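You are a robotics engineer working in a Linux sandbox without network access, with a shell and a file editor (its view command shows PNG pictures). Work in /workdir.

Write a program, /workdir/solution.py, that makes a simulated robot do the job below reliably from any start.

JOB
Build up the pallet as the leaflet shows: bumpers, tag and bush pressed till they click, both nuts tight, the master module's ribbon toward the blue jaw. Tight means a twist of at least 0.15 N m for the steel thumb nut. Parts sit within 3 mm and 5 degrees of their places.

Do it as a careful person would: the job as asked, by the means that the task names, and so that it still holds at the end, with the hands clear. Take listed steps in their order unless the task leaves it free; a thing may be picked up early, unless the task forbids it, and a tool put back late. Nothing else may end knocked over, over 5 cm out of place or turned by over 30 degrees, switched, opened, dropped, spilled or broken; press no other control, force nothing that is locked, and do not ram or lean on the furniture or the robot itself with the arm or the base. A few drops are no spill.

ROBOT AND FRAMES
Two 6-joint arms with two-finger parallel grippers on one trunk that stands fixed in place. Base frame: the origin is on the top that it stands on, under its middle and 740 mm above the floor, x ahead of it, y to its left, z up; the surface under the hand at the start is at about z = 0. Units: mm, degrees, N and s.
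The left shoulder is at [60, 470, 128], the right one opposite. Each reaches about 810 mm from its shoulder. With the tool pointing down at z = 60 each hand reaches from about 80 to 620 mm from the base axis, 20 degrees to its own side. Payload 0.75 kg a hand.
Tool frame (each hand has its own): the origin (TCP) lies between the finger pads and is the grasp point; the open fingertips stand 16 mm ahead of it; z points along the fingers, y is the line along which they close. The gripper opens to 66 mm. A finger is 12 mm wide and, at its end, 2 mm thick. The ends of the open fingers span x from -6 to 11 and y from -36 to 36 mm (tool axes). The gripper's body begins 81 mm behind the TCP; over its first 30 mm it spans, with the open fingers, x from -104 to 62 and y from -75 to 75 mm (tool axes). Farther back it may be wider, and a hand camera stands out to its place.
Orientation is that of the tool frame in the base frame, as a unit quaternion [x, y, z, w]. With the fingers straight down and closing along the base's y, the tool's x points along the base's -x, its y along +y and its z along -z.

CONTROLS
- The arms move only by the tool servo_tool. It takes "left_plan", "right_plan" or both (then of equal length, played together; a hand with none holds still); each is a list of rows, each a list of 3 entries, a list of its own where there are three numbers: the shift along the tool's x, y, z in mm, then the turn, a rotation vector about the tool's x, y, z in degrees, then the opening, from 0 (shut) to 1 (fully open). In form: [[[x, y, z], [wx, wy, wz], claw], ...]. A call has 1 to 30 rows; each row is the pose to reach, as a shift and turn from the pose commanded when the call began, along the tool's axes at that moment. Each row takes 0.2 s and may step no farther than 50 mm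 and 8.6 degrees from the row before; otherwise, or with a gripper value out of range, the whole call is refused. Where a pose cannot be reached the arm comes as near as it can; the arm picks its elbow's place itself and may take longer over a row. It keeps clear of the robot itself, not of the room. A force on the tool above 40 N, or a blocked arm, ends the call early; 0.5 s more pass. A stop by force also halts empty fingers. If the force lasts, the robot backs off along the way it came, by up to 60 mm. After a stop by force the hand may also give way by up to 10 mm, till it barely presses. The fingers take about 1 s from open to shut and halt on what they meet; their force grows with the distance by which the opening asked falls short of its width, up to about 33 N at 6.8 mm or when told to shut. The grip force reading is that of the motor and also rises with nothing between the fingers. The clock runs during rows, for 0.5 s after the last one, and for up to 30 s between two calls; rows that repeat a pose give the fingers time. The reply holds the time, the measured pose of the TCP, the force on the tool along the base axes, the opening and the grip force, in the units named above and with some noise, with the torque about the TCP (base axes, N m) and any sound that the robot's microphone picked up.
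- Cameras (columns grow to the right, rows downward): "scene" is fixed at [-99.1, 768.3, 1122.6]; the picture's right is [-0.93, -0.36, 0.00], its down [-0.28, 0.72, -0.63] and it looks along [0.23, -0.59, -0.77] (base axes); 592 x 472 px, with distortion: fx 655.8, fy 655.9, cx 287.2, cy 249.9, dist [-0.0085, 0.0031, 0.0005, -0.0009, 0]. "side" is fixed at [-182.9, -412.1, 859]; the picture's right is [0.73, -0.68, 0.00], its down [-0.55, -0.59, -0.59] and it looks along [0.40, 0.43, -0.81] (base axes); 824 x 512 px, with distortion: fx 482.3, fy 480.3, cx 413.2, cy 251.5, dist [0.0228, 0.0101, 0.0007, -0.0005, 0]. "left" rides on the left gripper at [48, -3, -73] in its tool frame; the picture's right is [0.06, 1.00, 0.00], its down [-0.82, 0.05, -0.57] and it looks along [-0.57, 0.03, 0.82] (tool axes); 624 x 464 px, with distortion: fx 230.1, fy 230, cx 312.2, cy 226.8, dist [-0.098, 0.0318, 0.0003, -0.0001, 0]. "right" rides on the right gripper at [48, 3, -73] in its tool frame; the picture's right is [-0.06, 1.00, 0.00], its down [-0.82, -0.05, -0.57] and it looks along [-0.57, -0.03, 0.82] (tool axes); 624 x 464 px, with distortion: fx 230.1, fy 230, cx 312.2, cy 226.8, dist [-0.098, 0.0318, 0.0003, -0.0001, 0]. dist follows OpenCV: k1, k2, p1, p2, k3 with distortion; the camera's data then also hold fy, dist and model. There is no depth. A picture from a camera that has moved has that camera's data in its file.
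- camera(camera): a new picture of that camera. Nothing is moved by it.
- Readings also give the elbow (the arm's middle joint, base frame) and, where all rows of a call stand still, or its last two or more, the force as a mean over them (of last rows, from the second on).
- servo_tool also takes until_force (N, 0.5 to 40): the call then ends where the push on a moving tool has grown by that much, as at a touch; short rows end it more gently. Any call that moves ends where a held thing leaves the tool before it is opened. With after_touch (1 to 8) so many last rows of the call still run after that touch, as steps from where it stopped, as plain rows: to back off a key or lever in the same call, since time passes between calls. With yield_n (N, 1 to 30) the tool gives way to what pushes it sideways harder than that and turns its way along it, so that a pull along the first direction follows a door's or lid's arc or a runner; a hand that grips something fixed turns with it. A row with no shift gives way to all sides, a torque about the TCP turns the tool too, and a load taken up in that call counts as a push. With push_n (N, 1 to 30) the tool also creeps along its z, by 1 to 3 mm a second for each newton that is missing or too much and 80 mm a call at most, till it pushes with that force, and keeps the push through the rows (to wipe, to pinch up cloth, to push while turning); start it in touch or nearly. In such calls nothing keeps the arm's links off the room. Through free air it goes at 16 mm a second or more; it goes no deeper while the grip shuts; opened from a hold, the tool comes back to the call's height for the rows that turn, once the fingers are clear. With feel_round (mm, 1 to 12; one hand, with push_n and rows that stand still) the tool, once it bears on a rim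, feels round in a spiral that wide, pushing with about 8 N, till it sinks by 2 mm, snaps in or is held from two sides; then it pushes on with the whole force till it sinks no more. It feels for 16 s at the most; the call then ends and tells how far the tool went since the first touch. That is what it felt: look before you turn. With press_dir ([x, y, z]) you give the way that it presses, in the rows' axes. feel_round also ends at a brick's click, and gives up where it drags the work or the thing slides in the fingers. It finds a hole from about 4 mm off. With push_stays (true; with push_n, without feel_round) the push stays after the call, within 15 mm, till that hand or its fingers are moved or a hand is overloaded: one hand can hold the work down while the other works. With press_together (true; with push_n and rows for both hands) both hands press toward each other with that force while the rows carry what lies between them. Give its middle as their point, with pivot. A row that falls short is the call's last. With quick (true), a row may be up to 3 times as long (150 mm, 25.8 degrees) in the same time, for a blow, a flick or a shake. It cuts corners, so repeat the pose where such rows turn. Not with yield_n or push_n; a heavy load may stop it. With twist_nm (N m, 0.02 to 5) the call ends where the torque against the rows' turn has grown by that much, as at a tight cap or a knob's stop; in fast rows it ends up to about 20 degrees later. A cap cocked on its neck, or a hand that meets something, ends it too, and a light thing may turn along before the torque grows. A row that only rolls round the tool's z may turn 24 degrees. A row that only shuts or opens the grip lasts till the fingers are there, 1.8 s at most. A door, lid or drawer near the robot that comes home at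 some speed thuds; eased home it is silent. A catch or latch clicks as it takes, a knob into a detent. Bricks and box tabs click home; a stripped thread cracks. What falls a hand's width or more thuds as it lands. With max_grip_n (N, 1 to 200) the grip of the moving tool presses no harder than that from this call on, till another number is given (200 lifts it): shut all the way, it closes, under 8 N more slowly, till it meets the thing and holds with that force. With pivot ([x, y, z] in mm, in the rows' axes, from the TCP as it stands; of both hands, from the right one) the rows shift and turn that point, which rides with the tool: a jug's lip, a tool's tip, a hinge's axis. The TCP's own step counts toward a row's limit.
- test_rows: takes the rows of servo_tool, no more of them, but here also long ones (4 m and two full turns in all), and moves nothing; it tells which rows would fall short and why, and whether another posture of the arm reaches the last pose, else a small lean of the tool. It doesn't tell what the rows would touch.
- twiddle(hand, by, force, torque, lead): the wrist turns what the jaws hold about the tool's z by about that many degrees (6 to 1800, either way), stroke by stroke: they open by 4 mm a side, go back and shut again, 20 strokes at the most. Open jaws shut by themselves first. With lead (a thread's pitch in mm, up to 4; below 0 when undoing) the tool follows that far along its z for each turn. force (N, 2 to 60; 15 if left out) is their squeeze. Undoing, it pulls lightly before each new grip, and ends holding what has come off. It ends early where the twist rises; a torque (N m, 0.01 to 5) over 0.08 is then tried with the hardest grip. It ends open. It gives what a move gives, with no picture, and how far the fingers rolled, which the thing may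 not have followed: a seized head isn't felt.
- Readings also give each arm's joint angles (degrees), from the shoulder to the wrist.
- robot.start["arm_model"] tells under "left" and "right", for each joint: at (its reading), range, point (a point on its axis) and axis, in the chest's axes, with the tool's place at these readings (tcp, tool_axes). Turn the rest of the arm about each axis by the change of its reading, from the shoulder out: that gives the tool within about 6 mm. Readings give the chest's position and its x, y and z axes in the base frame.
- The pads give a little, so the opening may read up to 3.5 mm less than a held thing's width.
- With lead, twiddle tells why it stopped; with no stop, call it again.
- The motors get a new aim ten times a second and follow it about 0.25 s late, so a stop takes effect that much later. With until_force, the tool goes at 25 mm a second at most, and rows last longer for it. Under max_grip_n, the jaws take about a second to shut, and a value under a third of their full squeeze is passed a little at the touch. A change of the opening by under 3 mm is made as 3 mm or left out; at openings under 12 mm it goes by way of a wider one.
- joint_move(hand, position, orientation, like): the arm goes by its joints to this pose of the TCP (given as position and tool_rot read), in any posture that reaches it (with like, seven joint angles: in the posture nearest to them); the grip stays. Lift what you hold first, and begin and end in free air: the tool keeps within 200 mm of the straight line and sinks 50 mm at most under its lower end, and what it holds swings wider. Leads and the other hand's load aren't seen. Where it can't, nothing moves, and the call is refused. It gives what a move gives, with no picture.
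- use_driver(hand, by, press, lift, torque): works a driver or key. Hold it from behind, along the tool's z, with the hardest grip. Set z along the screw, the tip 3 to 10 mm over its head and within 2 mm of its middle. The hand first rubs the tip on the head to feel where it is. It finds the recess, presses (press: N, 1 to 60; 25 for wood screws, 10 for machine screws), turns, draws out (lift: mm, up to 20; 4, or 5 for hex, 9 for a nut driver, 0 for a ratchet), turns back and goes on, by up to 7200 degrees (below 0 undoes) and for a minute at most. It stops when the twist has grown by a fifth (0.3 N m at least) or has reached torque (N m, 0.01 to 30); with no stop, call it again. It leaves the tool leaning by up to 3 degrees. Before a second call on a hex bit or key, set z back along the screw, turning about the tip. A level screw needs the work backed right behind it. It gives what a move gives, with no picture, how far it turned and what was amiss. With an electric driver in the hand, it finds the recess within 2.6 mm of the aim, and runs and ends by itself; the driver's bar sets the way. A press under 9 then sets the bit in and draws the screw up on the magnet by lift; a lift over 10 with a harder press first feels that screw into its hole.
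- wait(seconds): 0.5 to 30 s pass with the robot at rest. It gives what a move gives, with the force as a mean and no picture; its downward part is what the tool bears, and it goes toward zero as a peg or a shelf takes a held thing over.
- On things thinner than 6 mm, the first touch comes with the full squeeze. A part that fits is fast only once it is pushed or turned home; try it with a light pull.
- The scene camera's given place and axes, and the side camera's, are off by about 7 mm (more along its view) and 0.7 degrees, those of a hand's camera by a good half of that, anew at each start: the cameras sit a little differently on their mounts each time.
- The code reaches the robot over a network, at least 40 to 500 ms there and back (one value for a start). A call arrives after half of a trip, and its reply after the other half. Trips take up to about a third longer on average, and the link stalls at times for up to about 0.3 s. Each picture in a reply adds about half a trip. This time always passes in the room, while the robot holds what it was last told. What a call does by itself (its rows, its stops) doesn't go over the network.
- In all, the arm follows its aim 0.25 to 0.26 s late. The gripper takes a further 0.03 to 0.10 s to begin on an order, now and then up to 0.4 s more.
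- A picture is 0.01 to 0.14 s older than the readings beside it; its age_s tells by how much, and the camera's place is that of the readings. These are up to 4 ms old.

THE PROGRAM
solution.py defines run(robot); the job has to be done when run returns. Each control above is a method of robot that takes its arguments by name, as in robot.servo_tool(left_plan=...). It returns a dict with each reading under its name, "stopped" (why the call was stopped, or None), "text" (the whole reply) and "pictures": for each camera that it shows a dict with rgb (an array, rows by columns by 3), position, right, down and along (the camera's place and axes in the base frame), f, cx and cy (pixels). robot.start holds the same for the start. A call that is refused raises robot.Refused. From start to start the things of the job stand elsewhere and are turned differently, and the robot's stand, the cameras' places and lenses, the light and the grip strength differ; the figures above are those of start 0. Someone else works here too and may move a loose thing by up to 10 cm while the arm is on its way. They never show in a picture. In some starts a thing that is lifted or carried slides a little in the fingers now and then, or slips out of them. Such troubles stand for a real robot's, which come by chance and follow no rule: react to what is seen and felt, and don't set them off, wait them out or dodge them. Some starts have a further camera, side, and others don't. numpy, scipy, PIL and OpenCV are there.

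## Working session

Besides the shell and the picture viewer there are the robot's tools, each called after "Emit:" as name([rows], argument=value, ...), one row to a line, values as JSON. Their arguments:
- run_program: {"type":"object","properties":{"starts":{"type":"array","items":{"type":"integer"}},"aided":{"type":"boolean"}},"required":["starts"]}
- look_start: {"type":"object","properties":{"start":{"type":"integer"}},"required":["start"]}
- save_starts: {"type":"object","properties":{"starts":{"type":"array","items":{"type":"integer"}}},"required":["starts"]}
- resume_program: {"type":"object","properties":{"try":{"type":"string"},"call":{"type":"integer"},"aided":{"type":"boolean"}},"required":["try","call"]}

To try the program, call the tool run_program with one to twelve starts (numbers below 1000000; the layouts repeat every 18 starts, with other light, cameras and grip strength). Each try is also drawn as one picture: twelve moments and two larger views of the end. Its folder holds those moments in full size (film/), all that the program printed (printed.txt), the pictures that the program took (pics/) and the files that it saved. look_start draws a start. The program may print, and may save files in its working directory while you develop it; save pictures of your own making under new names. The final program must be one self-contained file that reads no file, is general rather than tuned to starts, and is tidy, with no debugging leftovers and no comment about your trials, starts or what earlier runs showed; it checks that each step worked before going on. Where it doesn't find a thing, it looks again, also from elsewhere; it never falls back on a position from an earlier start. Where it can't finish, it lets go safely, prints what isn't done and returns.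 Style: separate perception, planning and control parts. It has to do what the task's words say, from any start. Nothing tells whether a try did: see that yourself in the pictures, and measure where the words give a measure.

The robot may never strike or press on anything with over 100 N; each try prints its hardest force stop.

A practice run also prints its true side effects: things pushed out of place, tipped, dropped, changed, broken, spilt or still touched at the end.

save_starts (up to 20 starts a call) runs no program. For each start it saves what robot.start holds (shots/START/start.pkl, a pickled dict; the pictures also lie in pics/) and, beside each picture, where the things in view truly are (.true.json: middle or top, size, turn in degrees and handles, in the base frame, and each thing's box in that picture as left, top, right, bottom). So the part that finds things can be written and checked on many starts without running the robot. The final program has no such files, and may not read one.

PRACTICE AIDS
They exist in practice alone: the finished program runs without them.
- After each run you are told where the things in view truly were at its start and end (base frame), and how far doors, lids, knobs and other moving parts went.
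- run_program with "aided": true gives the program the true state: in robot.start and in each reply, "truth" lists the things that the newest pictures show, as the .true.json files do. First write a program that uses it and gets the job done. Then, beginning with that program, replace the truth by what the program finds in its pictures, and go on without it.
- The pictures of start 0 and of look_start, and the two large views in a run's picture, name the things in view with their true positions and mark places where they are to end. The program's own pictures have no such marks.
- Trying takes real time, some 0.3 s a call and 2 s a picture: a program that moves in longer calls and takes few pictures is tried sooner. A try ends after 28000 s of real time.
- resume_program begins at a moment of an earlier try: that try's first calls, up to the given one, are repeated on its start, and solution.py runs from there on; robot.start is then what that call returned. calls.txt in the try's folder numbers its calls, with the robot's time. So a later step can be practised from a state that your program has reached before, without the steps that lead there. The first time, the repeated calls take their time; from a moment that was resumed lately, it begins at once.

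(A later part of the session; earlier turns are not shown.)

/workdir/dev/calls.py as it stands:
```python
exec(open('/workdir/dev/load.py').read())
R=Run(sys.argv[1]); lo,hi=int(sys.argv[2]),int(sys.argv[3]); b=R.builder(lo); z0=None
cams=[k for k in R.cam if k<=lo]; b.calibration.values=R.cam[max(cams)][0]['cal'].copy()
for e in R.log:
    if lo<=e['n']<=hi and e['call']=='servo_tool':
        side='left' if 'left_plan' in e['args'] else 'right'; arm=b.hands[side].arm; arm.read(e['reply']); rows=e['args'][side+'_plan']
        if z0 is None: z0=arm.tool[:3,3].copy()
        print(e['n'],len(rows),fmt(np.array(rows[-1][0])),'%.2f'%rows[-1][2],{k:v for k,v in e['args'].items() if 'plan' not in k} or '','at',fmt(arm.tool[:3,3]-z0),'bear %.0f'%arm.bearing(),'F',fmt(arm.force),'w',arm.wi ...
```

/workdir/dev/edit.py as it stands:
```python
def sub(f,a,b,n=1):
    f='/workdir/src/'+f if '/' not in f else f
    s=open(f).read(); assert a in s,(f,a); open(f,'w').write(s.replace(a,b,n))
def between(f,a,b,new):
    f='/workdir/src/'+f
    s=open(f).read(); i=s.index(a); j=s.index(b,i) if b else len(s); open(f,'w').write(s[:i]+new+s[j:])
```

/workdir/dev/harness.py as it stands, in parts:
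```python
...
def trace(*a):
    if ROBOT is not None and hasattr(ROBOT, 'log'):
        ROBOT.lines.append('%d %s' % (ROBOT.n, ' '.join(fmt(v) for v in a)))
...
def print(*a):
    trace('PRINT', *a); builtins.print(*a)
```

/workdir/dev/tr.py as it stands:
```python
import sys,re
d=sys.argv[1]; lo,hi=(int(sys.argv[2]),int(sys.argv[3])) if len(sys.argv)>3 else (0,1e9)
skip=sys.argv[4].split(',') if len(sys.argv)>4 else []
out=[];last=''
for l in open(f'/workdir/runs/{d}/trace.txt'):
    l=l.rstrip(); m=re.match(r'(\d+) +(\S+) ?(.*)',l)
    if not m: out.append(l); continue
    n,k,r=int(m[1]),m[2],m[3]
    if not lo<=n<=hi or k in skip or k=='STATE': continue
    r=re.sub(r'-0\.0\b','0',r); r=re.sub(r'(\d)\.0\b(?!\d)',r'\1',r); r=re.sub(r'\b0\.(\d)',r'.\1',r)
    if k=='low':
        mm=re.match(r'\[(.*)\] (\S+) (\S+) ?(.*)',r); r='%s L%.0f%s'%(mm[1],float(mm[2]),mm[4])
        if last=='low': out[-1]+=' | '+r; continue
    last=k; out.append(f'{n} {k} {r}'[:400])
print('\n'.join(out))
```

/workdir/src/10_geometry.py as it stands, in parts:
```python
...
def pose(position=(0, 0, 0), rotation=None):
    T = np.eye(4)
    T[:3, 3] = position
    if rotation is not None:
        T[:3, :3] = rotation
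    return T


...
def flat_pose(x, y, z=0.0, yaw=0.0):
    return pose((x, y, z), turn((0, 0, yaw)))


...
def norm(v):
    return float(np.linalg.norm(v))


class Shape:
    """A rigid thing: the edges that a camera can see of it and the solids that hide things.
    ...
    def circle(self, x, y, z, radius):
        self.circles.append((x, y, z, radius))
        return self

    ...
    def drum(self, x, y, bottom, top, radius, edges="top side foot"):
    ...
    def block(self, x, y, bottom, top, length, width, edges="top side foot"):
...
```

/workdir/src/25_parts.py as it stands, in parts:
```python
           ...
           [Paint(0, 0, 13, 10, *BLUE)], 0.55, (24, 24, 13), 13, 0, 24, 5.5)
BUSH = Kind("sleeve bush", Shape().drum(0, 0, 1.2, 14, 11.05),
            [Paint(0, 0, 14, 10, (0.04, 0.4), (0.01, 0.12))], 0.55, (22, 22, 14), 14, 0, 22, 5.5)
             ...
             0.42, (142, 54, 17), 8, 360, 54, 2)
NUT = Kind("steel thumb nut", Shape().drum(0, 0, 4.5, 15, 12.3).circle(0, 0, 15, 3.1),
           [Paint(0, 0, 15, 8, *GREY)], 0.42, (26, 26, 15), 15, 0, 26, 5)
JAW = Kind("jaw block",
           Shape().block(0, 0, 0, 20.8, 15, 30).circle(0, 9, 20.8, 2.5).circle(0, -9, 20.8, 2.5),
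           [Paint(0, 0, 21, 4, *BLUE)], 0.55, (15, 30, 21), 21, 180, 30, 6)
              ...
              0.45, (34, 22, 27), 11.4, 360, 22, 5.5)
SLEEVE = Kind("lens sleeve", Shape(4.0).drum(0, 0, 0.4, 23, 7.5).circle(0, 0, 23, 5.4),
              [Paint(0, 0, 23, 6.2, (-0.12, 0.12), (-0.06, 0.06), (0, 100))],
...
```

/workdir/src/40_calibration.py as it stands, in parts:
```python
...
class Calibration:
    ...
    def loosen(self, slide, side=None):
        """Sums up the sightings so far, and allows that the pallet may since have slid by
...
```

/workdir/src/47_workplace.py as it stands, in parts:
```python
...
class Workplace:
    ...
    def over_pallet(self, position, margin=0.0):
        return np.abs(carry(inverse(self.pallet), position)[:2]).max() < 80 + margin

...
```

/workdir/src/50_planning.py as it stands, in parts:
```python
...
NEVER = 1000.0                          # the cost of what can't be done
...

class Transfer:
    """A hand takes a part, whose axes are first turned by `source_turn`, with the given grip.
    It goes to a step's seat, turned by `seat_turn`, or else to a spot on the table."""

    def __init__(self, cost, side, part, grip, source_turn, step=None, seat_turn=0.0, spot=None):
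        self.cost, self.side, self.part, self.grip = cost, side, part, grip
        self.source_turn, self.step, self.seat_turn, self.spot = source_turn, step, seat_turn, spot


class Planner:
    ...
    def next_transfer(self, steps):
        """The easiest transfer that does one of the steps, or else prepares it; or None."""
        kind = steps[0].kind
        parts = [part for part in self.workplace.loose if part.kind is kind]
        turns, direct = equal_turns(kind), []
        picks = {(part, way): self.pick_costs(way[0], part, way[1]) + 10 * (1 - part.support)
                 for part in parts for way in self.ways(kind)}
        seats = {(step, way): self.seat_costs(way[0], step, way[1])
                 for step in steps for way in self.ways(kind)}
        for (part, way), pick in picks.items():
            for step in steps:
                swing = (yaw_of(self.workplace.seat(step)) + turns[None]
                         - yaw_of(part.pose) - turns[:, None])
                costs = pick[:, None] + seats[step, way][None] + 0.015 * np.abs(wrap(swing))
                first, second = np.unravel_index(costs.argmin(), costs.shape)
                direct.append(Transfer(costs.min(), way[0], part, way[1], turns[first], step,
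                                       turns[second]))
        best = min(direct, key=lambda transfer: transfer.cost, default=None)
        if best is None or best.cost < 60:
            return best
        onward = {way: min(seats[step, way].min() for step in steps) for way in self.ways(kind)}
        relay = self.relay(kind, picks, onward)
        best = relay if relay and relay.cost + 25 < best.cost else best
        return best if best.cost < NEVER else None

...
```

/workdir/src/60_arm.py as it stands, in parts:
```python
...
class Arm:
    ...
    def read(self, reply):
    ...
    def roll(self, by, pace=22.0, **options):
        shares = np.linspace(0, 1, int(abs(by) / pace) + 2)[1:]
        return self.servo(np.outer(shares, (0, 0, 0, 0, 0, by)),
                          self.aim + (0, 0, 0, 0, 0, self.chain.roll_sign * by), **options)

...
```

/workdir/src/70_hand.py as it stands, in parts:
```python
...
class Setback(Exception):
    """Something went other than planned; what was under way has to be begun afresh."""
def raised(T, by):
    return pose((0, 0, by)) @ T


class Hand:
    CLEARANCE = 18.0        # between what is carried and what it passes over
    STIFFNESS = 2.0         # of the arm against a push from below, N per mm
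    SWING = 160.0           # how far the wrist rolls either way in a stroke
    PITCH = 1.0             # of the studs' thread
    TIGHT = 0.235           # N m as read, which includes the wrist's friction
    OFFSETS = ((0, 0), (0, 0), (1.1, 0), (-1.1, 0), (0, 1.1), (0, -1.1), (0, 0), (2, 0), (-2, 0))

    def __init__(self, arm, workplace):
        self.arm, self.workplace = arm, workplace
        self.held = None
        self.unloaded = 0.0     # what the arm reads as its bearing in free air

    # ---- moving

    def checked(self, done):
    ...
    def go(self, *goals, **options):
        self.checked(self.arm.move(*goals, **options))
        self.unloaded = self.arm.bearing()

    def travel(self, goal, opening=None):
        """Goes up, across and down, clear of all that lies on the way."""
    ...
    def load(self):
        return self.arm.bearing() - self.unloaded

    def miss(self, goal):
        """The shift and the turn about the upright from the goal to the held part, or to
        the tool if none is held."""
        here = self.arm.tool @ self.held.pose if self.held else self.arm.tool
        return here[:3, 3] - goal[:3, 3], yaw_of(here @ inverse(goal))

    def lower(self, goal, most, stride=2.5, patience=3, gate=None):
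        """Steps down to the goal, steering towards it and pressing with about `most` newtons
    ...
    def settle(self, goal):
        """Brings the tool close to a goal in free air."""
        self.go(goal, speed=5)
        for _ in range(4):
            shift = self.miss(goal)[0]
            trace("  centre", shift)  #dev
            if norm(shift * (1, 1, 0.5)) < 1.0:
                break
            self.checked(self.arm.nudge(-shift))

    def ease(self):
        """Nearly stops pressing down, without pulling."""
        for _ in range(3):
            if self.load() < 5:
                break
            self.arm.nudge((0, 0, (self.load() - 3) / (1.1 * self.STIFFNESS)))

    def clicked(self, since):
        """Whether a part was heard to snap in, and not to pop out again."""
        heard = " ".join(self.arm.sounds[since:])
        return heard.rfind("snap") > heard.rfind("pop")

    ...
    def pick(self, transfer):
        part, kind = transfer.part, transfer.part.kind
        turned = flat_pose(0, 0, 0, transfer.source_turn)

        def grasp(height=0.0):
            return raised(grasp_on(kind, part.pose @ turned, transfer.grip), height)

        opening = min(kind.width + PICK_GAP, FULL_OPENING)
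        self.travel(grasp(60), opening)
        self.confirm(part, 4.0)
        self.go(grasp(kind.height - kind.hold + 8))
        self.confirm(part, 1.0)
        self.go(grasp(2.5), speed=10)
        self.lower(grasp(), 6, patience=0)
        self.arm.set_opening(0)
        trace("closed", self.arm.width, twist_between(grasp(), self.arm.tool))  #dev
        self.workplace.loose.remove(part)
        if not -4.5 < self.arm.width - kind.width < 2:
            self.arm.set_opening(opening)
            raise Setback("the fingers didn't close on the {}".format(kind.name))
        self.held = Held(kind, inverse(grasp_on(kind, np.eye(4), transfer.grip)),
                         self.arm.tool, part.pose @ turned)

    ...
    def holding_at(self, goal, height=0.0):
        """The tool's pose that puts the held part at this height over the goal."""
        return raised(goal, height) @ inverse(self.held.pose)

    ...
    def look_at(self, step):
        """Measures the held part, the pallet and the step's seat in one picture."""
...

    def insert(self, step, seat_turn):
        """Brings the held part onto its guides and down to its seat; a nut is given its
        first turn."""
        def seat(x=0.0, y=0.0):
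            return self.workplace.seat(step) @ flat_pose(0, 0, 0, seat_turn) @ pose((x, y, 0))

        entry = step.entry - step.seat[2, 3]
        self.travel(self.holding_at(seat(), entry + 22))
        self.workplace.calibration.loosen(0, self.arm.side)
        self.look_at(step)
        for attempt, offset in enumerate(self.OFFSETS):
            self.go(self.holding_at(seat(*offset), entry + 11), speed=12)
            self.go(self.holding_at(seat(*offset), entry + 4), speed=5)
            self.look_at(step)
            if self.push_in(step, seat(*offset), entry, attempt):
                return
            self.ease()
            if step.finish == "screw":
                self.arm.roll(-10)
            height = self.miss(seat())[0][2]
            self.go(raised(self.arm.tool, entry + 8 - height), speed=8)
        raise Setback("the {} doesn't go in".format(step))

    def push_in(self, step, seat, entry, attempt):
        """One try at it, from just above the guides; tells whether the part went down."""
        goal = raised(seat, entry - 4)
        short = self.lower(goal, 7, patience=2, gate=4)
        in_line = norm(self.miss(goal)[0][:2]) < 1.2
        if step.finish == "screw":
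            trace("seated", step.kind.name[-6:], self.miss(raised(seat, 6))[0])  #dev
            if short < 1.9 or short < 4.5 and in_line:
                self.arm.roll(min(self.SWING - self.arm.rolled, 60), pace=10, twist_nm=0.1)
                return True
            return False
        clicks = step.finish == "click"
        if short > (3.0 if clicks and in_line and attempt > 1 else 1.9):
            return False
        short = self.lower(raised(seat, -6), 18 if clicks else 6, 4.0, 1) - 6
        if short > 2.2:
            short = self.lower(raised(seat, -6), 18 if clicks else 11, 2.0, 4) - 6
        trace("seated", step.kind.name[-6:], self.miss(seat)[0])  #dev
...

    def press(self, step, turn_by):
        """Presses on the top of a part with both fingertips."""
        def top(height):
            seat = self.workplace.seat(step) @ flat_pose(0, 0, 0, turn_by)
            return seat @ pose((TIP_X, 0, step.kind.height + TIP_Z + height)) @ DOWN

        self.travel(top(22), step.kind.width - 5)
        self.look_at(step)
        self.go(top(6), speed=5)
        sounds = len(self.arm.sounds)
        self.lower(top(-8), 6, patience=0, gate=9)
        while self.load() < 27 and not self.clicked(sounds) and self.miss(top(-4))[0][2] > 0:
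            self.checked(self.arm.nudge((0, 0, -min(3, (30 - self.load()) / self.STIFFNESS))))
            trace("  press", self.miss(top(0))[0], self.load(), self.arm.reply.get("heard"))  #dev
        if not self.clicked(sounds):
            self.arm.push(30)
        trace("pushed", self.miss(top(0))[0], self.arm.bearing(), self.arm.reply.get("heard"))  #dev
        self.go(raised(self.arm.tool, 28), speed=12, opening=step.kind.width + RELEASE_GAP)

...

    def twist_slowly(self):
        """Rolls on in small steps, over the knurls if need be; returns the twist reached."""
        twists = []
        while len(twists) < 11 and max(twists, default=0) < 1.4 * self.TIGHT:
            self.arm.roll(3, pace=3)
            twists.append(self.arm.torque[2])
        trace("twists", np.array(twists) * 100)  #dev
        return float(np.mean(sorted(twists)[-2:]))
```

```bash
cd /workdir; cat > /tmp/e.py <<'E'
exec(open('/workdir/dev/edit.py').read())
sub('25_parts.py','drum(0, 0, 1.2, 14, 11.05)','drum(0, 0, 1.2, 14, 10.93)')
sub('25_parts.py','drum(0, 0, 0.4, 23, 7.5).circle(0, 0, 23, 5.4)','drum(0, 0, 0.4, 23, 7.38).circle(0, 0, 23, 5.32)')
sub('25_parts.py','drum(0, 0, 4.5, 15, 12.3)','drum(0, 0, 4.5, 15, 12.2)')
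sub('25_parts.py','''           Shape().block(0, 0, 0, 20.8, 15, 30).circle(0, 9, 20.8, 2.5).circle(0, -9, 20.8, 2.5),''',
'''           Shape().block(0, 0, 0, 20.8, 14.9, 29.8)
           .circle(0, 9, 20.8, 2.5).circle(0, -9, 20.8, 2.5),''')
sub('70_hand.py','''    OFFSETS = ((0, 0), (0, 0), (1.1, 0), (-1.1, 0), (0, 1.1), (0, -1.1), (0, 0), (2, 0), (-2, 0))
''','')
sub('70_hand.py','''        self.go(grasp(2.5), speed=10)
        self.lower(grasp(), 6, patience=0)
''','''        for _ in range(4):
            self.go(grasp(3), speed=10)
            if -2.2 < self.lower(grasp(0.6), 6, patience=0) + 0.6 < 2:
                break
''')
between('70_hand.py','    def insert(','    def press(','''    def insert(self, step, seat_turn):
        """Brings the held part onto its guides and down to its seat."""
        def seat(offset=(0, 0)):
            return pose((*offset, 0)) @ self.workplace.seat(step) @ flat_pose(0, 0, 0, seat_turn)

        entry, stalls = step.entry - step.seat[2, 3], []
        self.travel(self.holding_at(seat(), entry + 22))
        self.workplace.calibration.loosen(0, self.arm.side)
        self.look_at(step)
        while len(stalls) < 9:
            offset = likeliest_offset(stalls)
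            self.go(self.holding_at(seat(offset), entry + 11), speed=12)
            self.go(self.holding_at(seat(offset), entry + 4), speed=5)
            self.look_at(step)
            short = self.lower(raised(seat(offset), entry - 4), 7, patience=2, gate=4)
            stalls.append(self.miss(seat())[0][:2])
            if step.finish == "screw":
                if self.start_thread(raised(seat(offset), entry - 4), short):
                    return
            elif short < 2.3 and self.push_home(step, seat(offset)):
                return
            self.ease()
            self.go(raised(self.arm.tool, entry + 8 - self.miss(seat())[0][2]), speed=8)
        raise Setback("the {} doesn't go in".format(step))

    def push_home(self, step, seat):
        """Pushes a part along its guides; tells whether it went down to its seat."""
        clicks = step.finish == "click"
        short = self.lower(raised(seat, -6), 18 if clicks else 6, 4.0, 1) - 6
        if short > 2.2:
            short = self.lower(raised(seat, -6), 18 if clicks else 11, 2.0, 4) - 6
        trace("seated", step.kind.name[-6:], self.miss(seat)[0])  #dev
        return short < 3.0

    def start_thread(self, goal, short):
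        """Gives a nut that rests on its stud a first turn; tells whether it stayed down."""
        trace("seated", "mb nut", self.miss(goal)[0])  #dev
        if short < 1.9 or short < 4.5 and norm(self.miss(goal)[0][:2]) < 1.2:
            self.arm.roll(min(self.SWING - self.arm.rolled, 60), pace=10, twist_nm=0.1)
            trace("rolled", self.miss(goal)[0])  #dev
            return self.miss(goal)[0][2] < short + 1.0
        self.ease()
        self.arm.roll(-10)
        return False

''')
sub('70_hand.py','''        while self.load() < 27 and not self.clicked(sounds) and self.miss(top(-4))[0][2] > 0:
''','''        for _ in range(20):
            if self.load() > 27 or self.clicked(sounds) or self.miss(top(-4))[0][2] < 0:
                break
''')
between('70_hand.py','    def twist_slowly(',None,'''    def twist_slowly(self):
        """Rolls on in small steps, over the knurls if need be; returns the twist reached."""
        twists, width = [0.0, 0.0], self.arm.width
        for _ in range(11):
            self.arm.roll(3, pace=3)
            twists = sorted(twists + [self.arm.torque[2]])[-2:]
            trace("twist", self.arm.torque[2], self.arm.width)  #dev
            if np.mean(twists) > 1.2 * self.TIGHT or self.arm.width < width - 1.5:
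                break
        return float(np.mean(twists))
''')
sub('50_planning.py','''class Transfer:''','''def likeliest_offset(stalls):
    """Where a seat most likely lies from where it is seen, given the offsets at which a part
    didn't go in."""
    places = np.array(list(itertools.product(np.arange(-8, 9) * 0.3, repeat=2)))
    chance = np.exp(-0.5 * (places ** 2).sum(1) / 1.0 ** 2)
    for stall in stalls:
        chance *= 1 - 0.6 * np.exp(-0.5 * ((places - stall) ** 2).sum(1) / 0.6 ** 2)
    return places[chance.argmax()]


class Transfer:''')
sub('50_planning.py','''        for (part, way), pick in picks.items():
            for step in steps:
                swing''','''        for (part, way), pick in picks.items():
            if self.workplace.over_pallet(part.position):
                pick = pick + NEVER         # it may sit askew there; the table squares it
            for step in steps:
                swing''')
E
python3 /tmp/e.py; dev/build.sh dev/harness.py; cat > /tmp/a.py <<'E'
exec(open('/workdir/dev/load.py').read())
s=[]
for k in range(9):
    o=likeliest_offset(s); s.append(o); print(o)
E
python3 /tmp/a.py
```

```text
[0. 0.]
[-0.6 -0.6]
[0.6 0.6]
[-0.6  0.6]
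[ 0.6 -0.6]
[ 0.  -1.2]
[0.  1.2]
[1.2 0. ]
[-1.2  0. ]
```

Emit:
run_program(starts=[18,19,20,21,23,32,26,27], aided=true)

```text
start 18: the program ran to its end; ended at 994 s after 671 calls; force stops 0; side effects: none; picture: runs/026_start18/film.png
truly, at the start (base frame, mm): switch target middle [201.0, -188.0, 10.0], turned 17.0 degrees; spacer pillar middle [269.0, 376.0, 14.0], turned -70.0 degrees; spacer pillar middle [249.0, -346.0, 14.0], turned -73.0 degrees; nest plate middle [352.0, 331.0, 13.0], turned -70.0 degrees; nest insert middle [269.0, -183.0, 11.0], turned -73.0 degrees; jaw block middle [290.0, -249.0, 15.0], turned -73.0 degrees; master module middle [310.0, -313.0, 18.0], turned 107.0 degrees; lens sleeve middle [313.0, 254.0, 16.0], turned -70.0 degrees; corner bumper middle [208.0, 354.0, 11.0], turned -70.0 degrees; corner bumper middle [187.0, -365.0, 11.0], turned -73.0 degrees; corner bumper middle [228.0, 299.0, 11.0], turned -70.0 degrees; corner bumper middle [170.0, -309.0, 11.0], turned -73.0 degrees; steel thumb nut middle [289.0, 320.0, 12.0], turned -70.0 degrees; steel thumb nut middle [232.0, -288.0, 12.0], turned -73.0 degrees; data tag middle [249.0, 241.0, 11.0], turned -70.0 degrees; sleeve bush middle [152.0, -250.0, 11.0], turned -73.0 degrees
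truly, at the end (base frame, mm): switch target middle [213.0, -24.0, 20.0], turned 89.0 degrees; spacer pillar middle [272.0, 59.0, 24.0], turned -74.0 degrees; spacer pillar middle [271.0, -57.0, 24.0], turned -75.0 degrees; nest plate middle [272.0, 1.0, 42.0], turned -91.0 degrees; nest insert middle [273.0, 13.0, 49.0], turned -90.0 degrees; jaw block middle [272.0, -18.0, 52.0], turned -90.0 degrees; master module middle [272.0, 14.0, 66.0], turned -90.0 degrees; lens sleeve middle [330.0, 1.0, 29.0], turned -73.0 degrees; corner bumper middle [338.0, 67.0, 21.0], turned -43.0 degrees; corner bumper middle [205.0, -64.0, 21.0], turned 121.0 degrees; corner bumper middle [206.0, 68.0, 21.0], turned -103.0 degrees; corner bumper middle [337.0, -65.0, 21.0], turned -120.0 degrees; steel thumb nut middle [272.0, 59.0, 49.0], turned -97.0 degrees; steel thumb nut middle [271.0, -57.0, 49.0], turned -101.0 degrees; data tag middle [214.0, 28.0, 21.0], turned -87.0 degrees; sleeve bush middle [329.0, 1.0, 21.0], turned -76.0 degrees
Trying again: the pallet isn't where it was seen
The pallet is built up.

start 19: the program ran to its end; ended at 1266 s after 765 calls; force stops 0; side effects: none; picture: runs/026_start19/film.png
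truly, at the start (base frame, mm): switch target middle [217.0, -113.0, 10.0], turned 13.0 degrees; spacer pillar middle [289.0, 414.0, 14.0], turned -92.0 degrees; spacer pillar middle [253.0, -274.0, 14.0], turned -77.0 degrees; nest plate middle [350.0, 342.0, 13.0], turned -92.0 degrees; nest insert middle [286.0, -113.0, 11.0], turned -77.0 degrees; jaw block middle [301.0, -182.0, 15.0], turned -77.0 degrees; master module middle [316.0, -247.0, 18.0], turned 103.0 degrees; lens sleeve middle [285.0, 284.0, 16.0], turned -92.0 degrees; corner bumper middle [224.0, 416.0, 11.0], turned -92.0 degrees; corner bumper middle [190.0, -288.0, 11.0], turned -77.0 degrees; corner bumper middle [222.0, 358.0, 11.0], turned -92.0 degrees; corner bumper middle [177.0, -232.0, 11.0], turned -77.0 degrees; steel thumb nut middle [287.0, 354.0, 12.0], turned -92.0 degrees; steel thumb nut middle [240.0, -216.0, 12.0], turned -77.0 degrees; data tag middle [220.0, 296.0, 11.0], turned -92.0 degrees; sleeve bush middle [164.0, -171.0, 11.0], turned -77.0 degrees
truly, at the end (base frame, mm): switch target middle [213.0, 80.0, 20.0], turned 91.0 degrees; spacer pillar middle [271.0, 164.0, 24.0], turned -92.0 degrees; spacer pillar middle [271.0, 48.0, 24.0], turned -78.0 degrees; nest plate middle [271.0, 105.0, 42.0], turned -90.0 degrees; nest insert middle [271.0, 117.0, 49.0], turned 90.0 degrees; jaw block middle [271.0, 86.0, 52.0], turned -90.0 degrees; master module middle [271.0, 117.0, 66.0], turned -90.0 degrees; lens sleeve middle [329.0, 106.0, 29.0], turned -91.0 degrees; corner bumper middle [336.0, 172.0, 21.0], turned -46.0 degrees; corner bumper middle [337.0, 40.0, 21.0], turned -77.0 degrees; corner bumper middle [205.0, 39.0, 21.0], turned -107.0 degrees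; corner bumper middle [204.0, 171.0, 21.0], turned -77.0 degrees; steel thumb nut middle [270.0, 164.0, 49.0], turned -114.0 degrees; steel thumb nut middle [271.0, 48.0, 49.0], turned -104.0 degrees; data tag middle [213.0, 131.0, 21.0], turned -107.0 degrees; sleeve bush middle [329.0, 106.0, 21.0], turned -60.0 degrees
Trying again: the sleeve bush isn't where it was seen
The pallet is built up.

start 20: the program ran to its end; ended at 948 s after 582 calls; force stops 0; side effects: none; picture: runs/026_start20/film.png
truly, at the start (base frame, mm): switch target middle [249.0, -205.0, 10.0], turned 6.0 degrees; spacer pillar middle [165.0, 294.0, 14.0], turned -68.0 degrees; spacer pillar middle [268.0, -369.0, 14.0], turned -84.0 degrees; nest plate middle [250.0, 253.0, 13.0], turned -68.0 degrees; nest insert middle [317.0, -213.0, 11.0], turned -84.0 degrees; jaw block middle [325.0, -282.0, 15.0], turned -84.0 degrees; master module middle [333.0, -349.0, 18.0], turned 96.0 degrees; lens sleeve middle [214.0, 174.0, 16.0], turned -68.0 degrees; corner bumper middle [105.0, 270.0, 11.0], turned -68.0 degrees; corner bumper middle [203.0, -377.0, 11.0], turned -84.0 degrees; corner bumper middle [127.0, 216.0, 11.0], turned -68.0 degrees; corner bumper middle [196.0, -319.0, 11.0], turned -84.0 degrees; steel thumb nut middle [188.0, 239.0, 12.0], turned -68.0 degrees; steel thumb nut middle [261.0, -310.0, 12.0], turned -84.0 degrees; data tag middle [150.0, 159.0, 11.0], turned -68.0 degrees; sleeve bush middle [189.0, -257.0, 11.0], turned -84.0 degrees
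truly, at the end (base frame, mm): switch target middle [166.0, -77.0, 20.0], turned 91.0 degrees; spacer pillar middle [224.0, -109.0, 24.0], turned 126.0 degrees; spacer pillar middle [223.0, 7.0, 24.0], turned -82.0 degrees; nest plate middle [224.0, -50.0, 42.0], turned -89.0 degrees; nest insert middle [317.0, -213.0, 11.0], turned -84.0 degrees; jaw block middle [325.0, -282.0, 15.0], turned -84.0 degrees; master module middle [333.0, -349.0, 18.0], turned 96.0 degrees; lens sleeve middle [214.0, 174.0, 16.0], turned -68.0 degrees; corner bumper middle [157.0, 14.0, 21.0], turned -68.0 degrees; corner bumper middle [159.0, -118.0, 21.0], turned 143.0 degrees; corner bumper middle [289.0, 16.0, 21.0], turned -67.0 degrees; corner bumper middle [291.0, -116.0, 21.0], turned -82.0 degrees; steel thumb nut middle [356.0, 1.0, 13.0], turned -6.0 degrees; steel thumb nut middle [223.0, 7.0, 49.0], turned -104.0 degrees; data tag middle [166.0, -25.0, 21.0], turned -68.0 degrees; sleeve bush middle [282.0, -50.0, 21.0], turned -77.0 degrees
Trying again: the steel thumb nut slipped out of the fingers
Giving up: no steel thumb nut is to be seen
Not done: steel thumb nut at (58, 0), nest insert at (-11.75, 0), jaw block at (19.25, 0), master module at (-11.75, 0), lens sleeve at (0, 58)

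start 21: the program ran to its end; ended at 448 s after 248 calls; force stops 0; side effects: none; picture: runs/026_start21/film.png
truly, at the start (base frame, mm): switch target middle [239.0, -94.0, 10.0], turned 7.0 degrees; spacer pillar middle [331.0, 481.0, 14.0], turned -102.0 degrees; spacer pillar middle [257.0, -258.0, 14.0], turned -83.0 degrees; nest plate middle [379.0, 400.0, 13.0], turned -102.0 degrees; nest insert middle [307.0, -101.0, 11.0], turned -83.0 degrees; jaw block middle [315.0, -171.0, 15.0], turned -83.0 degrees; master module middle [323.0, -238.0, 18.0], turned 97.0 degrees; lens sleeve middle [305.0, 354.0, 16.0], turned -102.0 degrees; corner bumper middle [268.0, 494.0, 11.0], turned -102.0 degrees; corner bumper middle [193.0, -266.0, 11.0], turned -83.0 degrees; corner bumper middle [256.0, 437.0, 11.0], turned -102.0 degrees; corner bumper middle [186.0, -208.0, 11.0], turned -83.0 degrees; steel thumb nut middle [319.0, 422.0, 12.0], turned -102.0 degrees; steel thumb nut middle [251.0, -199.0, 12.0], turned -83.0 degrees; data tag middle [244.0, 377.0, 11.0], turned -102.0 degrees; sleeve bush middle [179.0, -146.0, 11.0], turned -83.0 degrees
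truly, at the end (base frame, mm): switch target middle [239.0, -94.0, 10.0], turned 7.0 degrees; spacer pillar middle [331.0, 481.0, 14.0], turned -102.0 degrees; spacer pillar middle [257.0, -258.0, 14.0], turned -83.0 degrees; nest plate middle [379.0, 400.0, 13.0], turned -102.0 degrees; nest insert middle [307.0, -101.0, 11.0], turned -83.0 degrees; jaw block middle [315.0, -171.0, 15.0], turned -83.0 degrees; master module middle [323.0, -238.0, 18.0], turned 97.0 degrees; lens sleeve middle [305.0, 354.0, 16.0], turned -102.0 degrees; corner bumper middle [209.0, 166.0, 21.0], turned -102.0 degrees; corner bumper middle [341.0, 166.0, 21.0], turned 21.0 degrees; corner bumper middle [209.0, 34.0, 21.0], turned -117.0 degrees; corner bumper middle [341.0, 34.0, 21.0], turned -83.0 degrees; steel thumb nut middle [319.0, 422.0, 12.0], turned -102.0 degrees; steel thumb nut middle [251.0, -199.0, 12.0], turned -83.0 degrees; data tag middle [244.0, 377.0, 11.0], turned -102.0 degrees; sleeve bush middle [179.0, -146.0, 11.0], turned -83.0 degrees
Trying again: the corner bumper isn't where it was seen
Trying again: the switch target isn't where it was seen
Trying again: the switch target isn't where it was seen
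Trying again: the switch target isn't where it was seen
Trying again: the switch target isn't where it was seen
Trying again: the switch target isn't where it was seen
Giving up: too many setbacks
Not done: switch target at (26, -58), data tag at (-26, -58), sleeve bush at (0, 58), spacer pillar at (-58, 0), spacer pillar at (58, 0), nest plate at (0, 0), steel thumb nut at (-58, 0), steel thumb nut at (58, 0), nest insert at (-11.75, 0), jaw block at (19.25, 0), master module at (-11.75, 0), lens sleeve at (0, 58)

start 23: the program ran to its end; ended at 1161 s after 666 calls; force stops 0; side effects: none; picture: runs/026_start23/film.png
truly, at the start (base frame, mm): switch target middle [260.0, -208.0, 10.0], turned 23.0 degrees; spacer pillar middle [267.0, 385.0, 14.0], turned -92.0 degrees; spacer pillar middle [324.0, -360.0, 14.0], turned -67.0 degrees; nest plate middle [327.0, 312.0, 13.0], turned -92.0 degrees; nest insert middle [328.0, -196.0, 11.0], turned -67.0 degrees; jaw block middle [355.0, -261.0, 15.0], turned -67.0 degrees; master module middle [381.0, -322.0, 18.0], turned 113.0 degrees; lens sleeve middle [262.0, 255.0, 16.0], turned -92.0 degrees; corner bumper middle [202.0, 387.0, 11.0], turned -92.0 degrees; corner bumper middle [264.0, -386.0, 11.0], turned -67.0 degrees; corner bumper middle [200.0, 329.0, 11.0], turned -92.0 degrees; corner bumper middle [242.0, -332.0, 11.0], turned -67.0 degrees; steel thumb nut middle [265.0, 325.0, 12.0], turned -92.0 degrees; steel thumb nut middle [301.0, -305.0, 12.0], turned -67.0 degrees; data tag middle [197.0, 267.0, 11.0], turned -92.0 degrees; sleeve bush middle [218.0, -275.0, 11.0], turned -67.0 degrees
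truly, at the end (base frame, mm): switch target middle [210.0, -27.0, 20.0], turned 90.0 degrees; spacer pillar middle [269.0, 57.0, 24.0], turned -92.0 degrees; spacer pillar middle [268.0, -59.0, 24.0], turned -68.0 degrees; nest plate middle [269.0, -1.0, 42.0], turned -90.0 degrees; nest insert middle [269.0, 11.0, 49.0], turned -90.0 degrees; jaw block middle [269.0, -21.0, 52.0], turned -90.0 degrees; master module middle [269.0, 11.0, 66.0], turned -90.0 degrees; lens sleeve middle [327.0, -1.0, 29.0], turned -92.0 degrees; corner bumper middle [203.0, 65.0, 21.0], turned 57.0 degrees; corner bumper middle [202.0, -67.0, 21.0], turned -97.0 degrees; corner bumper middle [335.0, 65.0, 21.0], turned -77.0 degrees; corner bumper middle [334.0, -67.0, 21.0], turned -68.0 degrees; steel thumb nut middle [269.0, 57.0, 49.0], turned -116.0 degrees; steel thumb nut middle [268.0, -59.0, 49.0], turned -96.0 degrees; data tag middle [211.0, 25.0, 21.0], turned -107.0 degrees; sleeve bush middle [327.0, -1.0, 21.0], turned -70.0 degrees
The pallet is built up.

start 32: the program ran to its end; ended at 1183 s after 798 calls; force stops 0; side effects: none; picture: runs/026_start32/film.png
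truly, at the start (base frame, mm): switch target middle [255.0, -123.0, 10.0], turned -31.0 degrees; spacer pillar middle [277.0, 466.0, 14.0], turned -97.0 degrees; spacer pillar middle [171.0, -265.0, 14.0], turned -121.0 degrees; nest plate middle [330.0, 389.0, 13.0], turned -97.0 degrees; nest insert middle [305.0, -170.0, 11.0], turned -121.0 degrees; jaw block middle [269.0, -230.0, 15.0], turned -121.0 degrees; master module middle [235.0, -288.0, 18.0], turned 59.0 degrees; lens sleeve middle [260.0, 337.0, 16.0], turned -97.0 degrees; corner bumper middle [212.0, 474.0, 11.0], turned -97.0 degrees; corner bumper middle [115.0, -232.0, 11.0], turned -121.0 degrees; corner bumper middle [205.0, 417.0, 11.0], turned -97.0 degrees; corner bumper middle [145.0, -182.0, 11.0], turned -121.0 degrees; steel thumb nut middle [269.0, 406.0, 12.0], turned -97.0 degrees; steel thumb nut middle [202.0, -213.0, 12.0], turned -121.0 degrees; data tag middle [197.0, 355.0, 11.0], turned -97.0 degrees; sleeve bush middle [176.0, -129.0, 11.0], turned -121.0 degrees
truly, at the end (base frame, mm): switch target middle [211.0, 79.0, 20.0], turned -91.0 degrees; spacer pillar middle [271.0, 160.0, 24.0], turned -98.0 degrees; spacer pillar middle [268.0, 46.0, 24.0], turned -121.0 degrees; nest plate middle [269.0, 102.0, 42.0], turned -92.0 degrees; nest insert middle [270.0, 114.0, 49.0], turned 88.0 degrees; jaw block middle [269.0, 83.0, 52.0], turned 88.0 degrees; master module middle [270.0, 114.0, 66.0], turned -91.0 degrees; lens sleeve middle [327.0, 102.0, 29.0], turned -99.0 degrees; corner bumper middle [337.0, 167.0, 21.0], turned -54.0 degrees; corner bumper middle [205.0, 171.0, 21.0], turned -32.0 degrees; corner bumper middle [334.0, 35.0, 21.0], turned -114.0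 degrees; corner bumper middle [202.0, 39.0, 21.0], turned -106.0 degrees; steel thumb nut middle [271.0, 161.0, 49.0], turned -124.0 degrees; steel thumb nut middle [268.0, 45.0, 49.0], turned -144.0 degrees; data tag middle [212.0, 130.0, 21.0], turned 142.0 degrees; sleeve bush middle [327.0, 102.0, 21.0], turned -98.0 degrees
Trying again: the sleeve bush isn't where it was seen
The pallet is built up.

start 26: the program ran to its end; ended at 1452 s after 804 calls; force stops 0; side effects: none; picture: runs/026_start26/film.png
truly, at the start (base frame, mm): switch target middle [195.0, -124.0, 10.0], turned 23.0 degrees; spacer pillar middle [268.0, 474.0, 14.0], turned -91.0 degrees; spacer pillar middle [260.0, -275.0, 14.0], turned -67.0 degrees; nest plate middle [330.0, 403.0, 13.0], turned -91.0 degrees; nest insert middle [262.0, -111.0, 11.0], turned -67.0 degrees; jaw block middle [290.0, -175.0, 15.0], turned -67.0 degrees; master module middle [316.0, -237.0, 18.0], turned 113.0 degrees; lens sleeve middle [266.0, 344.0, 16.0], turned -91.0 degrees; corner bumper middle [203.0, 475.0, 11.0], turned -91.0 degrees; corner bumper middle [200.0, -301.0, 11.0], turned -67.0 degrees; corner bumper middle [202.0, 417.0, 11.0], turned -91.0 degrees; corner bumper middle [177.0, -248.0, 11.0], turned -67.0 degrees; steel thumb nut middle [267.0, 414.0, 12.0], turned -91.0 degrees; steel thumb nut middle [236.0, -220.0, 12.0], turned -67.0 degrees; data tag middle [201.0, 355.0, 11.0], turned -91.0 degrees; sleeve bush middle [153.0, -191.0, 11.0], turned -67.0 degrees
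truly, at the end (base frame, mm): switch target middle [213.0, 78.0, 20.0], turned 91.0 degrees; spacer pillar middle [270.0, 162.0, 24.0], turned -91.0 degrees; spacer pillar middle [271.0, 46.0, 24.0], turned -66.0 degrees; nest plate middle [270.0, 104.0, 42.0], turned -89.0 degrees; nest insert middle [270.0, 116.0, 49.0], turned -90.0 degrees; jaw block middle [270.0, 85.0, 52.0], turned -90.0 degrees; master module middle [271.0, 116.0, 66.0], turned -90.0 degrees; lens sleeve middle [329.0, 104.0, 29.0], turned -91.0 degrees; corner bumper middle [337.0, 39.0, 21.0], turned -135.0 degrees; corner bumper middle [205.0, 37.0, 21.0], turned -36.0 degrees; corner bumper middle [336.0, 171.0, 21.0], turned -16.0 degrees; corner bumper middle [204.0, 169.0, 21.0], turned -73.0 degrees; steel thumb nut middle [270.0, 162.0, 49.0], turned -115.0 degrees; steel thumb nut middle [271.0, 46.0, 49.0], turned -88.0 degrees; data tag middle [212.0, 130.0, 21.0], turned 149.0 degrees; sleeve bush middle [329.0, 105.0, 21.0], turned -130.0 degrees
Trying again: the corner bumper isn't where it was seen
Trying again: the sleeve bush isn't where it was seen
The pallet is built up.

start 27: the program ran to its end; ended at 994 s after 659 calls; force stops 0; side effects: none; picture: runs/026_start27/film.png
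truly, at the start (base frame, mm): switch target middle [279.0, -217.0, 10.0], turned 2.0 degrees; spacer pillar middle [298.0, 333.0, 14.0], turned -110.0 degrees; spacer pillar middle [285.0, -382.0, 14.0], turned -88.0 degrees; nest plate middle [333.0, 246.0, 13.0], turned -110.0 degrees; nest insert middle [347.0, -229.0, 11.0], turned -88.0 degrees; jaw block middle [349.0, -299.0, 15.0], turned -88.0 degrees; master module middle [351.0, -366.0, 18.0], turned 92.0 degrees; lens sleeve middle [253.0, 211.0, 16.0], turned -110.0 degrees; corner bumper middle [236.0, 355.0, 11.0], turned -110.0 degrees; corner bumper middle [220.0, -384.0, 11.0], turned -88.0 degrees; corner bumper middle [217.0, 301.0, 11.0], turned -110.0 degrees; corner bumper middle [218.0, -326.0, 11.0], turned -88.0 degrees; steel thumb nut middle [277.0, 277.0, 12.0], turned -110.0 degrees; steel thumb nut middle [283.0, -322.0, 12.0], turned -88.0 degrees; data tag middle [195.0, 243.0, 11.0], turned -110.0 degrees; sleeve bush middle [216.0, -264.0, 11.0], turned -88.0 degrees
truly, at the end (base frame, mm): switch target middle [216.0, -29.0, 20.0], turned 92.0 degrees; spacer pillar middle [272.0, 57.0, 24.0], turned -106.0 degrees; spacer pillar middle [275.0, -59.0, 24.0], turned -85.0 degrees; nest plate middle [274.0, -1.0, 42.0], turned -88.0 degrees; nest insert middle [274.0, 11.0, 49.0], turned -88.0 degrees; jaw block middle [275.0, -20.0, 52.0], turned -88.0 degrees; master module middle [275.0, 12.0, 66.0], turned -88.0 degrees; lens sleeve middle [331.0, 1.0, 29.0], turned -107.0 degrees; corner bumper middle [337.0, 67.0, 21.0], turned -108.0 degrees; corner bumper middle [342.0, -65.0, 21.0], turned -131.0 degrees; corner bumper middle [206.0, 63.0, 21.0], turned -123.0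 degrees; corner bumper middle [210.0, -69.0, 21.0], turned -55.0 degrees; steel thumb nut middle [272.0, 57.0, 49.0], turned -130.0 degrees; steel thumb nut middle [276.0, -59.0, 49.0], turned -110.0 degrees; data tag middle [215.0, 23.0, 21.0], turned -107.0 degrees; sleeve bush middle [332.0, 1.0, 21.0], turned -85.0 degrees
Trying again: the nest plate slipped out of the fingers
The pallet is built up.
```

```bash
cd /workdir; grep -n "PRINT\|=====" runs/026_start20/trace.txt | tail -6 | cut -c1-150;  n=$(grep "slipped" runs/026_start20/trace.txt | cut -d' ' -f1); python3 dev/calls.py 026_start20 $((n-6)) $((n+2)); python3 dev/tr.py 026_start20 $((n-10)) $((n+6)) x | cut -c1-200; echo; python3 dev/tr.py 026_start21 0 45 low | cut -c1-400;  python3 dev/tr.py 026_start21 215 250 low | cut -c1-200; cat dev/peek.py
```

```text
308:407 ===== right finish steel thumb nut at (-58, 0)
352:482 ===== left (relay [358.0 0.0]) [190.4 242.0 6.4] 88.06
367:506 ===== right steel thumb nut at (58, 0) [358.4 0.8 -0.2] 47.34
374:519 PRINT Trying again: the steel thumb nut slipped out of the fingers
405:581 PRINT Giving up: no steel thumb nut is to be seen
406:582 PRINT Not done: steel thumb nut at (58, 0), nest insert at (-11.75, 0), jaw block at (19.25, 0), master module at (-11.75, 0), lens sleeve at 
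513 4 [-2.5 2.7 51.7] 0.64  at [0.0 0.0 0.0] bear 2 F [-0.1 1.8 1.9] w 42.2  
515 4 [-2.6 -2.5 12.3] 0.64  at [-2.5 2.9 -11.0] bear 2 F [1.5 0.8 2.2] w 42.2  
516 1 [3.5 2.9 2.6] 0.64  at [-2.1 0.5 -16.6] bear 2 F [1.2 3.5 2.5] w 42.2  
517 1 [0.0 0.0 0.0] 0.00  at [-2.6 0.5 -17.7] bear 2 F [-3.2 -5.6 0.5] w 24.6  
518 5 [-1.4 3.8 -97.3] 0.00  at [-3.6 -3.0 54.4] bear -4 F [-0.1 1.0 -3.6] w 24.6  
519 30 [-95.6 77.6 13.1] 0.00  at [-33.3 -27.4 54.0] bear 0 F [1.3 2.7 1.3] w 0.0  stopped in row 11 (right hand)
520 22 [1.9 1.7 -65.8] 1.00  at [-32.5 -27.3 104.2] bear -3 F [1.3 2.6 -2.0] w 65.9  
512 again steel thumb nut .74 77 [.6 -.8 -1.6 -.5 .1 0]
514 again steel thumb nut .60 115 [-.2 .1 1.1 -.1 .2 0]
515 low -1.2 1.5 3.1 0 L0 | -.8 -.9 -2.6 -.1 L-0
517 closed 24.60 [-1.3 .9 3 -.4 -.1 0]
519 REPLY servo_tool {'stopped': 'stopped in row 11 (right hand): the held thing left the tool; the commanded pose is now the measured one'}
519 PRINT Trying again: the steel thumb nut slipped out of the fingers
521 found 
524 found 

13 calibrated left 5 [.3 .1 -.1 -1.6 -.1 -1.5 .2 .2 -.7 1.6 8.3 0 .4 .2] [277 101.2 -89.8]
15 found (( plate .84) (ta tag .85) (bumper .82) (bumper .76) (pillar .77) (mb nut .67) (sleeve .69))
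17 found (( plate .84) (bumper .89) (ta tag .81) (pillar .71) (mb nut .63) (sleeve .67))
19 found (( plate .84) (bumper .85) (pillar .86) (bumper .74) (sleeve .82) (mb nut .67))
31 calibrated right 5 [-.1 0 .1 -.3 1.1 2.6 -.1 0 -3.9 1.9 4.1 0 .1 .1] [273.5 98.6 -90.2]
33 found ((insert .93) (mb nut .89) ( block .82) (pillar .86) (module .64))
35 found ((target .90) ( block .90) (e bush .86) (bumper .83) (pillar .86) (mb nut .77) (module .65) (bumper .69))
37 found ((target .93) (mb nut .91) ( block .79) (bumper .83) (pillar .82) (module .62))
37 loose ((target [236.4 -95.1 1.1] .93) (mb nut [248.7 -200.3 -1.1] .91) ( block [312.7 -172.8 2.6] .79) (bumper [190 -267.6 1.7] .83) (pillar [254.6 -260.1 2.9] .82) (module [319.1 -239.5 4.4] .62) (e bush [177.3 -147.9 1.9] .86) (bumper [184.3 -209.6 1] .83) (insert [304.8 -103.5 3] .93) ( plate [380.4 402.5 4.8] .84) (bumper [268.8 496.5 4.2] .85) (pillar [333 484 2.4] .86) (bumper [257 439.7 
37 ===== left corner bumper at (-66, -66) [268.8 496.5 4.2] 8.33
40 again corner bumper .81 71 [.3 -2.1 -.4 -.1 0 0]
42 again corner bumper .74 103 [.3 -.4 0 -.1 .4 0]
216 again switch target .86 75 [-1.4 .7 .1 .1 0 -.2]
218 again switch target .50 109 [.2 0 1.3 0 .1 .1]
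218 found 
218 PRINT Trying again: the switch target isn't where it was seen
222 found ((target .95))
222 ===== right switch target at (26, -58) [236.9 -95.8 2.3] 25.43
225 again switch target .88 76 [-.8 .8 0 .2 -.1 -.1]
227 again switch target .56 109 [.3 0 1.3 -.3 -.1 .1]
227 found 
227 PRINT Trying again: the switch target isn't where it was seen
231 found ((target .94))
231 ===== right switch target at (26, -58) [237 -95.8 2.3] 25.50
234 again switch target .87 76 [-1.1 .9 -.3 0 .2 .1]
236 again switch target .46 107 [0 -.2 .9 -.1 .3 .2]
236 found 
236 PRINT Trying again: the switch target isn't where it was seen
240 found ((target .95))
240 ===== right switch target at (26, -58) [237.3 -95.5 2.2] 25.43
243 again switch target .86 76 [-1.2 .5 .2 .1 -.2 -.4]
245 again switch target .54 107 [.2 -.1 1.1 0 .4 0]
245 found 
245 PRINT Trying again: the switch target isn't where it was seen
245 PRINT Giving up: too many setbacks
248 PRINT Not done: switch target at (26, -58), data tag at (-26, -58), sleeve bush at (0, 58), spacer pillar at (-58, 0), spacer pillar at (58, 0), nest plate at (0, 0), steel thumb nut at (-58, 0), 
exec(open('/workdir/dev/load.py').read())
ims=[];lab=[]; x0,y0,x1,y1=map(int,sys.argv[3].split(','))
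for a in sys.argv[4:]:
    d,ns=a.split(':'); R=Run(d)
    for n in ns.split(','):
        n=min(R.cam,key=lambda k:abs(k-int(n))); ims.append(zoom(R.rgb(n)[y0:y1,x0:x1].copy(),float(sys.argv[2]))); lab.append(d[-4:]+':'+str(n))
grid(ims,int(sys.argv[1]),'/tmp/a.png',lab)
```

View /workdir/runs/026_start20/film.png

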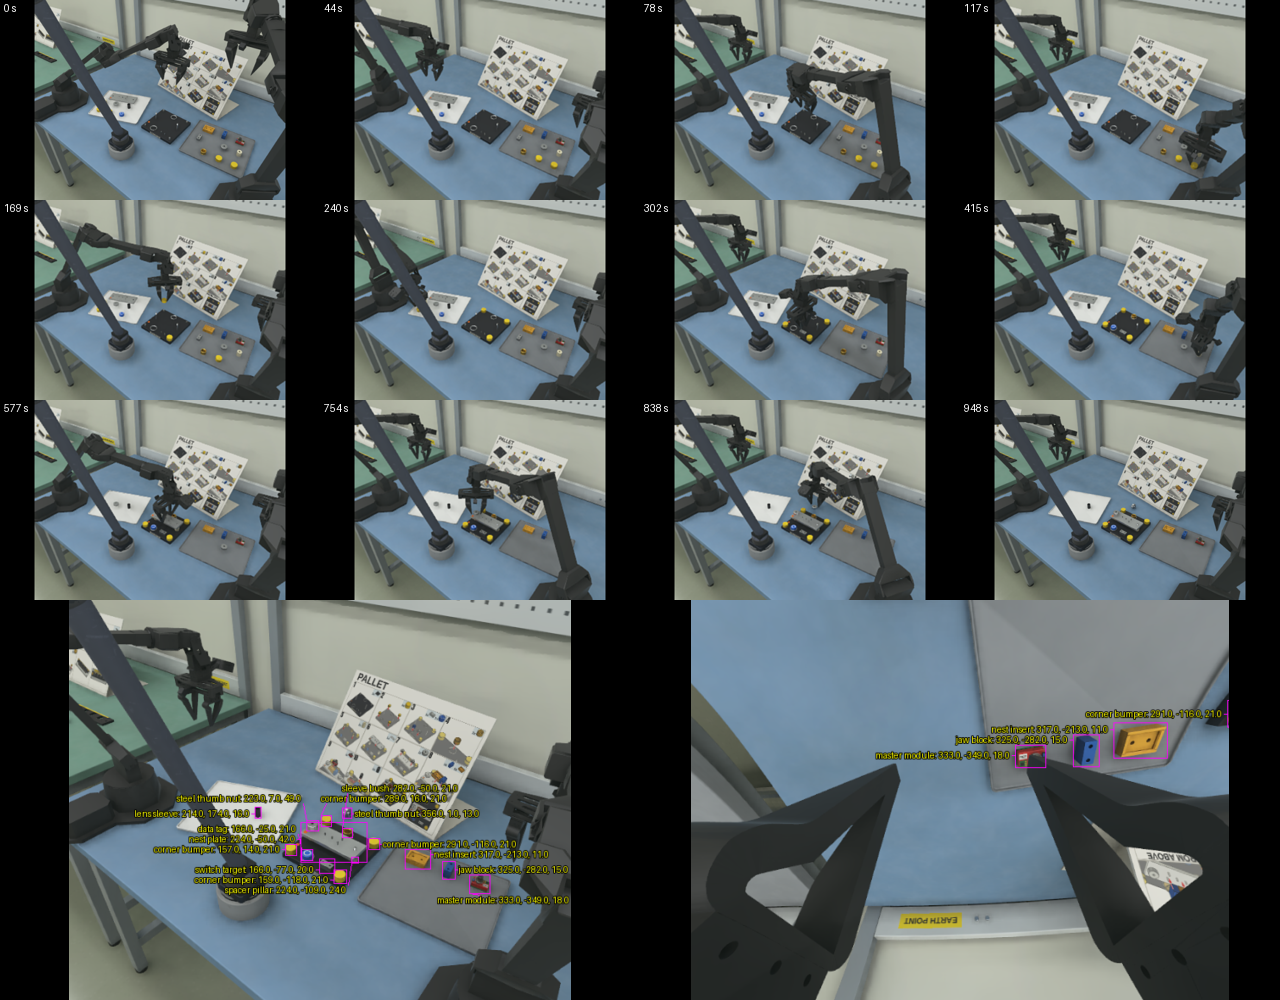

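```bash
cd /workdir; for d in 026_start18 026_start19 026_start21 026_start32 026_start26 024_start24 024_start16 022_start7; do for n in $(grep "where it was seen" runs/$d/trace.txt | cut -d' ' -f1 | head -2); do echo $d; python3 dev/tr.py $d $((n-4)) $n low,REPLY | grep -v loose | cut -c1-170; done; done; python3 dev/peek.py 4 2 230,170,400,330 026_start21:216,218,225,227 026_start20:521,524
```

```text
026_start18
450 stroke True 217.75 .00 24.30 -.20 [.9 .8 -2.1]
453 pallet right .94 57 2.09
453 pallet right .94 57 .55
453 PRINT Trying again: the pallet isn't where it was seen
026_start19
249 again sleeve bush .84 64 [-.2 1 -1.8 .3 -.1 0]
251 again sleeve bush .00 92 [1.5 3.1 .4 0 0 0]
251 found 
251 PRINT Trying again: the sleeve bush isn't where it was seen
026_start21
96 again corner bumper .79 68 [.4 .2 -.2 -.2 -.7 0]
98 again corner bumper .03 97 [2.5 2.7 .4 -.1 0 0]
98 found ((bumper .85))
98 PRINT Trying again: the corner bumper isn't where it was seen
98 ===== right corner bumper at (66, 66) [183.5 -209.1 3.6] 18.45
026_start21
207 again switch target .84 76 [-.5 -.2 1.4 .1 .1 0]
209 again switch target .46 107 [0 0 .6 -.3 .2 .5]
209 found 
209 PRINT Trying again: the switch target isn't where it was seen
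026_start32
237 again sleeve bush .02 62 [8.2 8.1 -.5 -.1 .1 0]
237 found 
237 PRINT Trying again: the sleeve bush isn't where it was seen
026_start26
127 again corner bumper .74 72 [-.3 -.4 .2 .2 .4 0]
129 again corner bumper .00 105 [0 0 0 0 0 0]
129 found ((bumper .89))
129 PRINT Trying again: the corner bumper isn't where it was seen
129 ===== right (relay [158 48]) [232.1 -264 3.8] 18.36
026_start26
245 again sleeve bush .43 62 [.8 -3.6 -5.2 -.3 -.1 0]
245 found ((e bush .77))
245 PRINT Trying again: the sleeve bush isn't where it was seen
245 ===== right (relay [158 -48]) [151.3 -190.4 1.9] 19.87
024_start24
37 found ((insert .94) (bumper .92) (mb nut .90) ( block .79) (pillar .89) (module .63))
37 ===== left corner bumper at (66, 66) [211.7 399.9 .6] 9.11
40 again corner bumper .04 68 [-8.7 1.2 -.2 0 -.1 0]
40 found ((bumper .81) (bumper .75))
40 PRINT Trying again: the corner bumper isn't where it was seen
40 ===== right corner bumper at (66, -66) [256.2 -309.3 2.3] 9.67
024_start16
212 again sleeve bush .00 63 [.2 .6 0 0 0 0]
212 found ((e bush .73))
212 PRINT Trying again: the sleeve bush isn't where it was seen
212 ===== right sleeve bush at (0, 58) [219.4 -306.5 1.5] 10.03
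022_start7
236 again sleeve bush .42 65 [.2 -3.9 -5.8 -.5 .1 0]
236 found ((e bush .77))
236 PRINT Trying again: the sleeve bush isn't where it was seen
236 ===== right (relay [150 64]) [171.9 -184 1.4] 20.29
```

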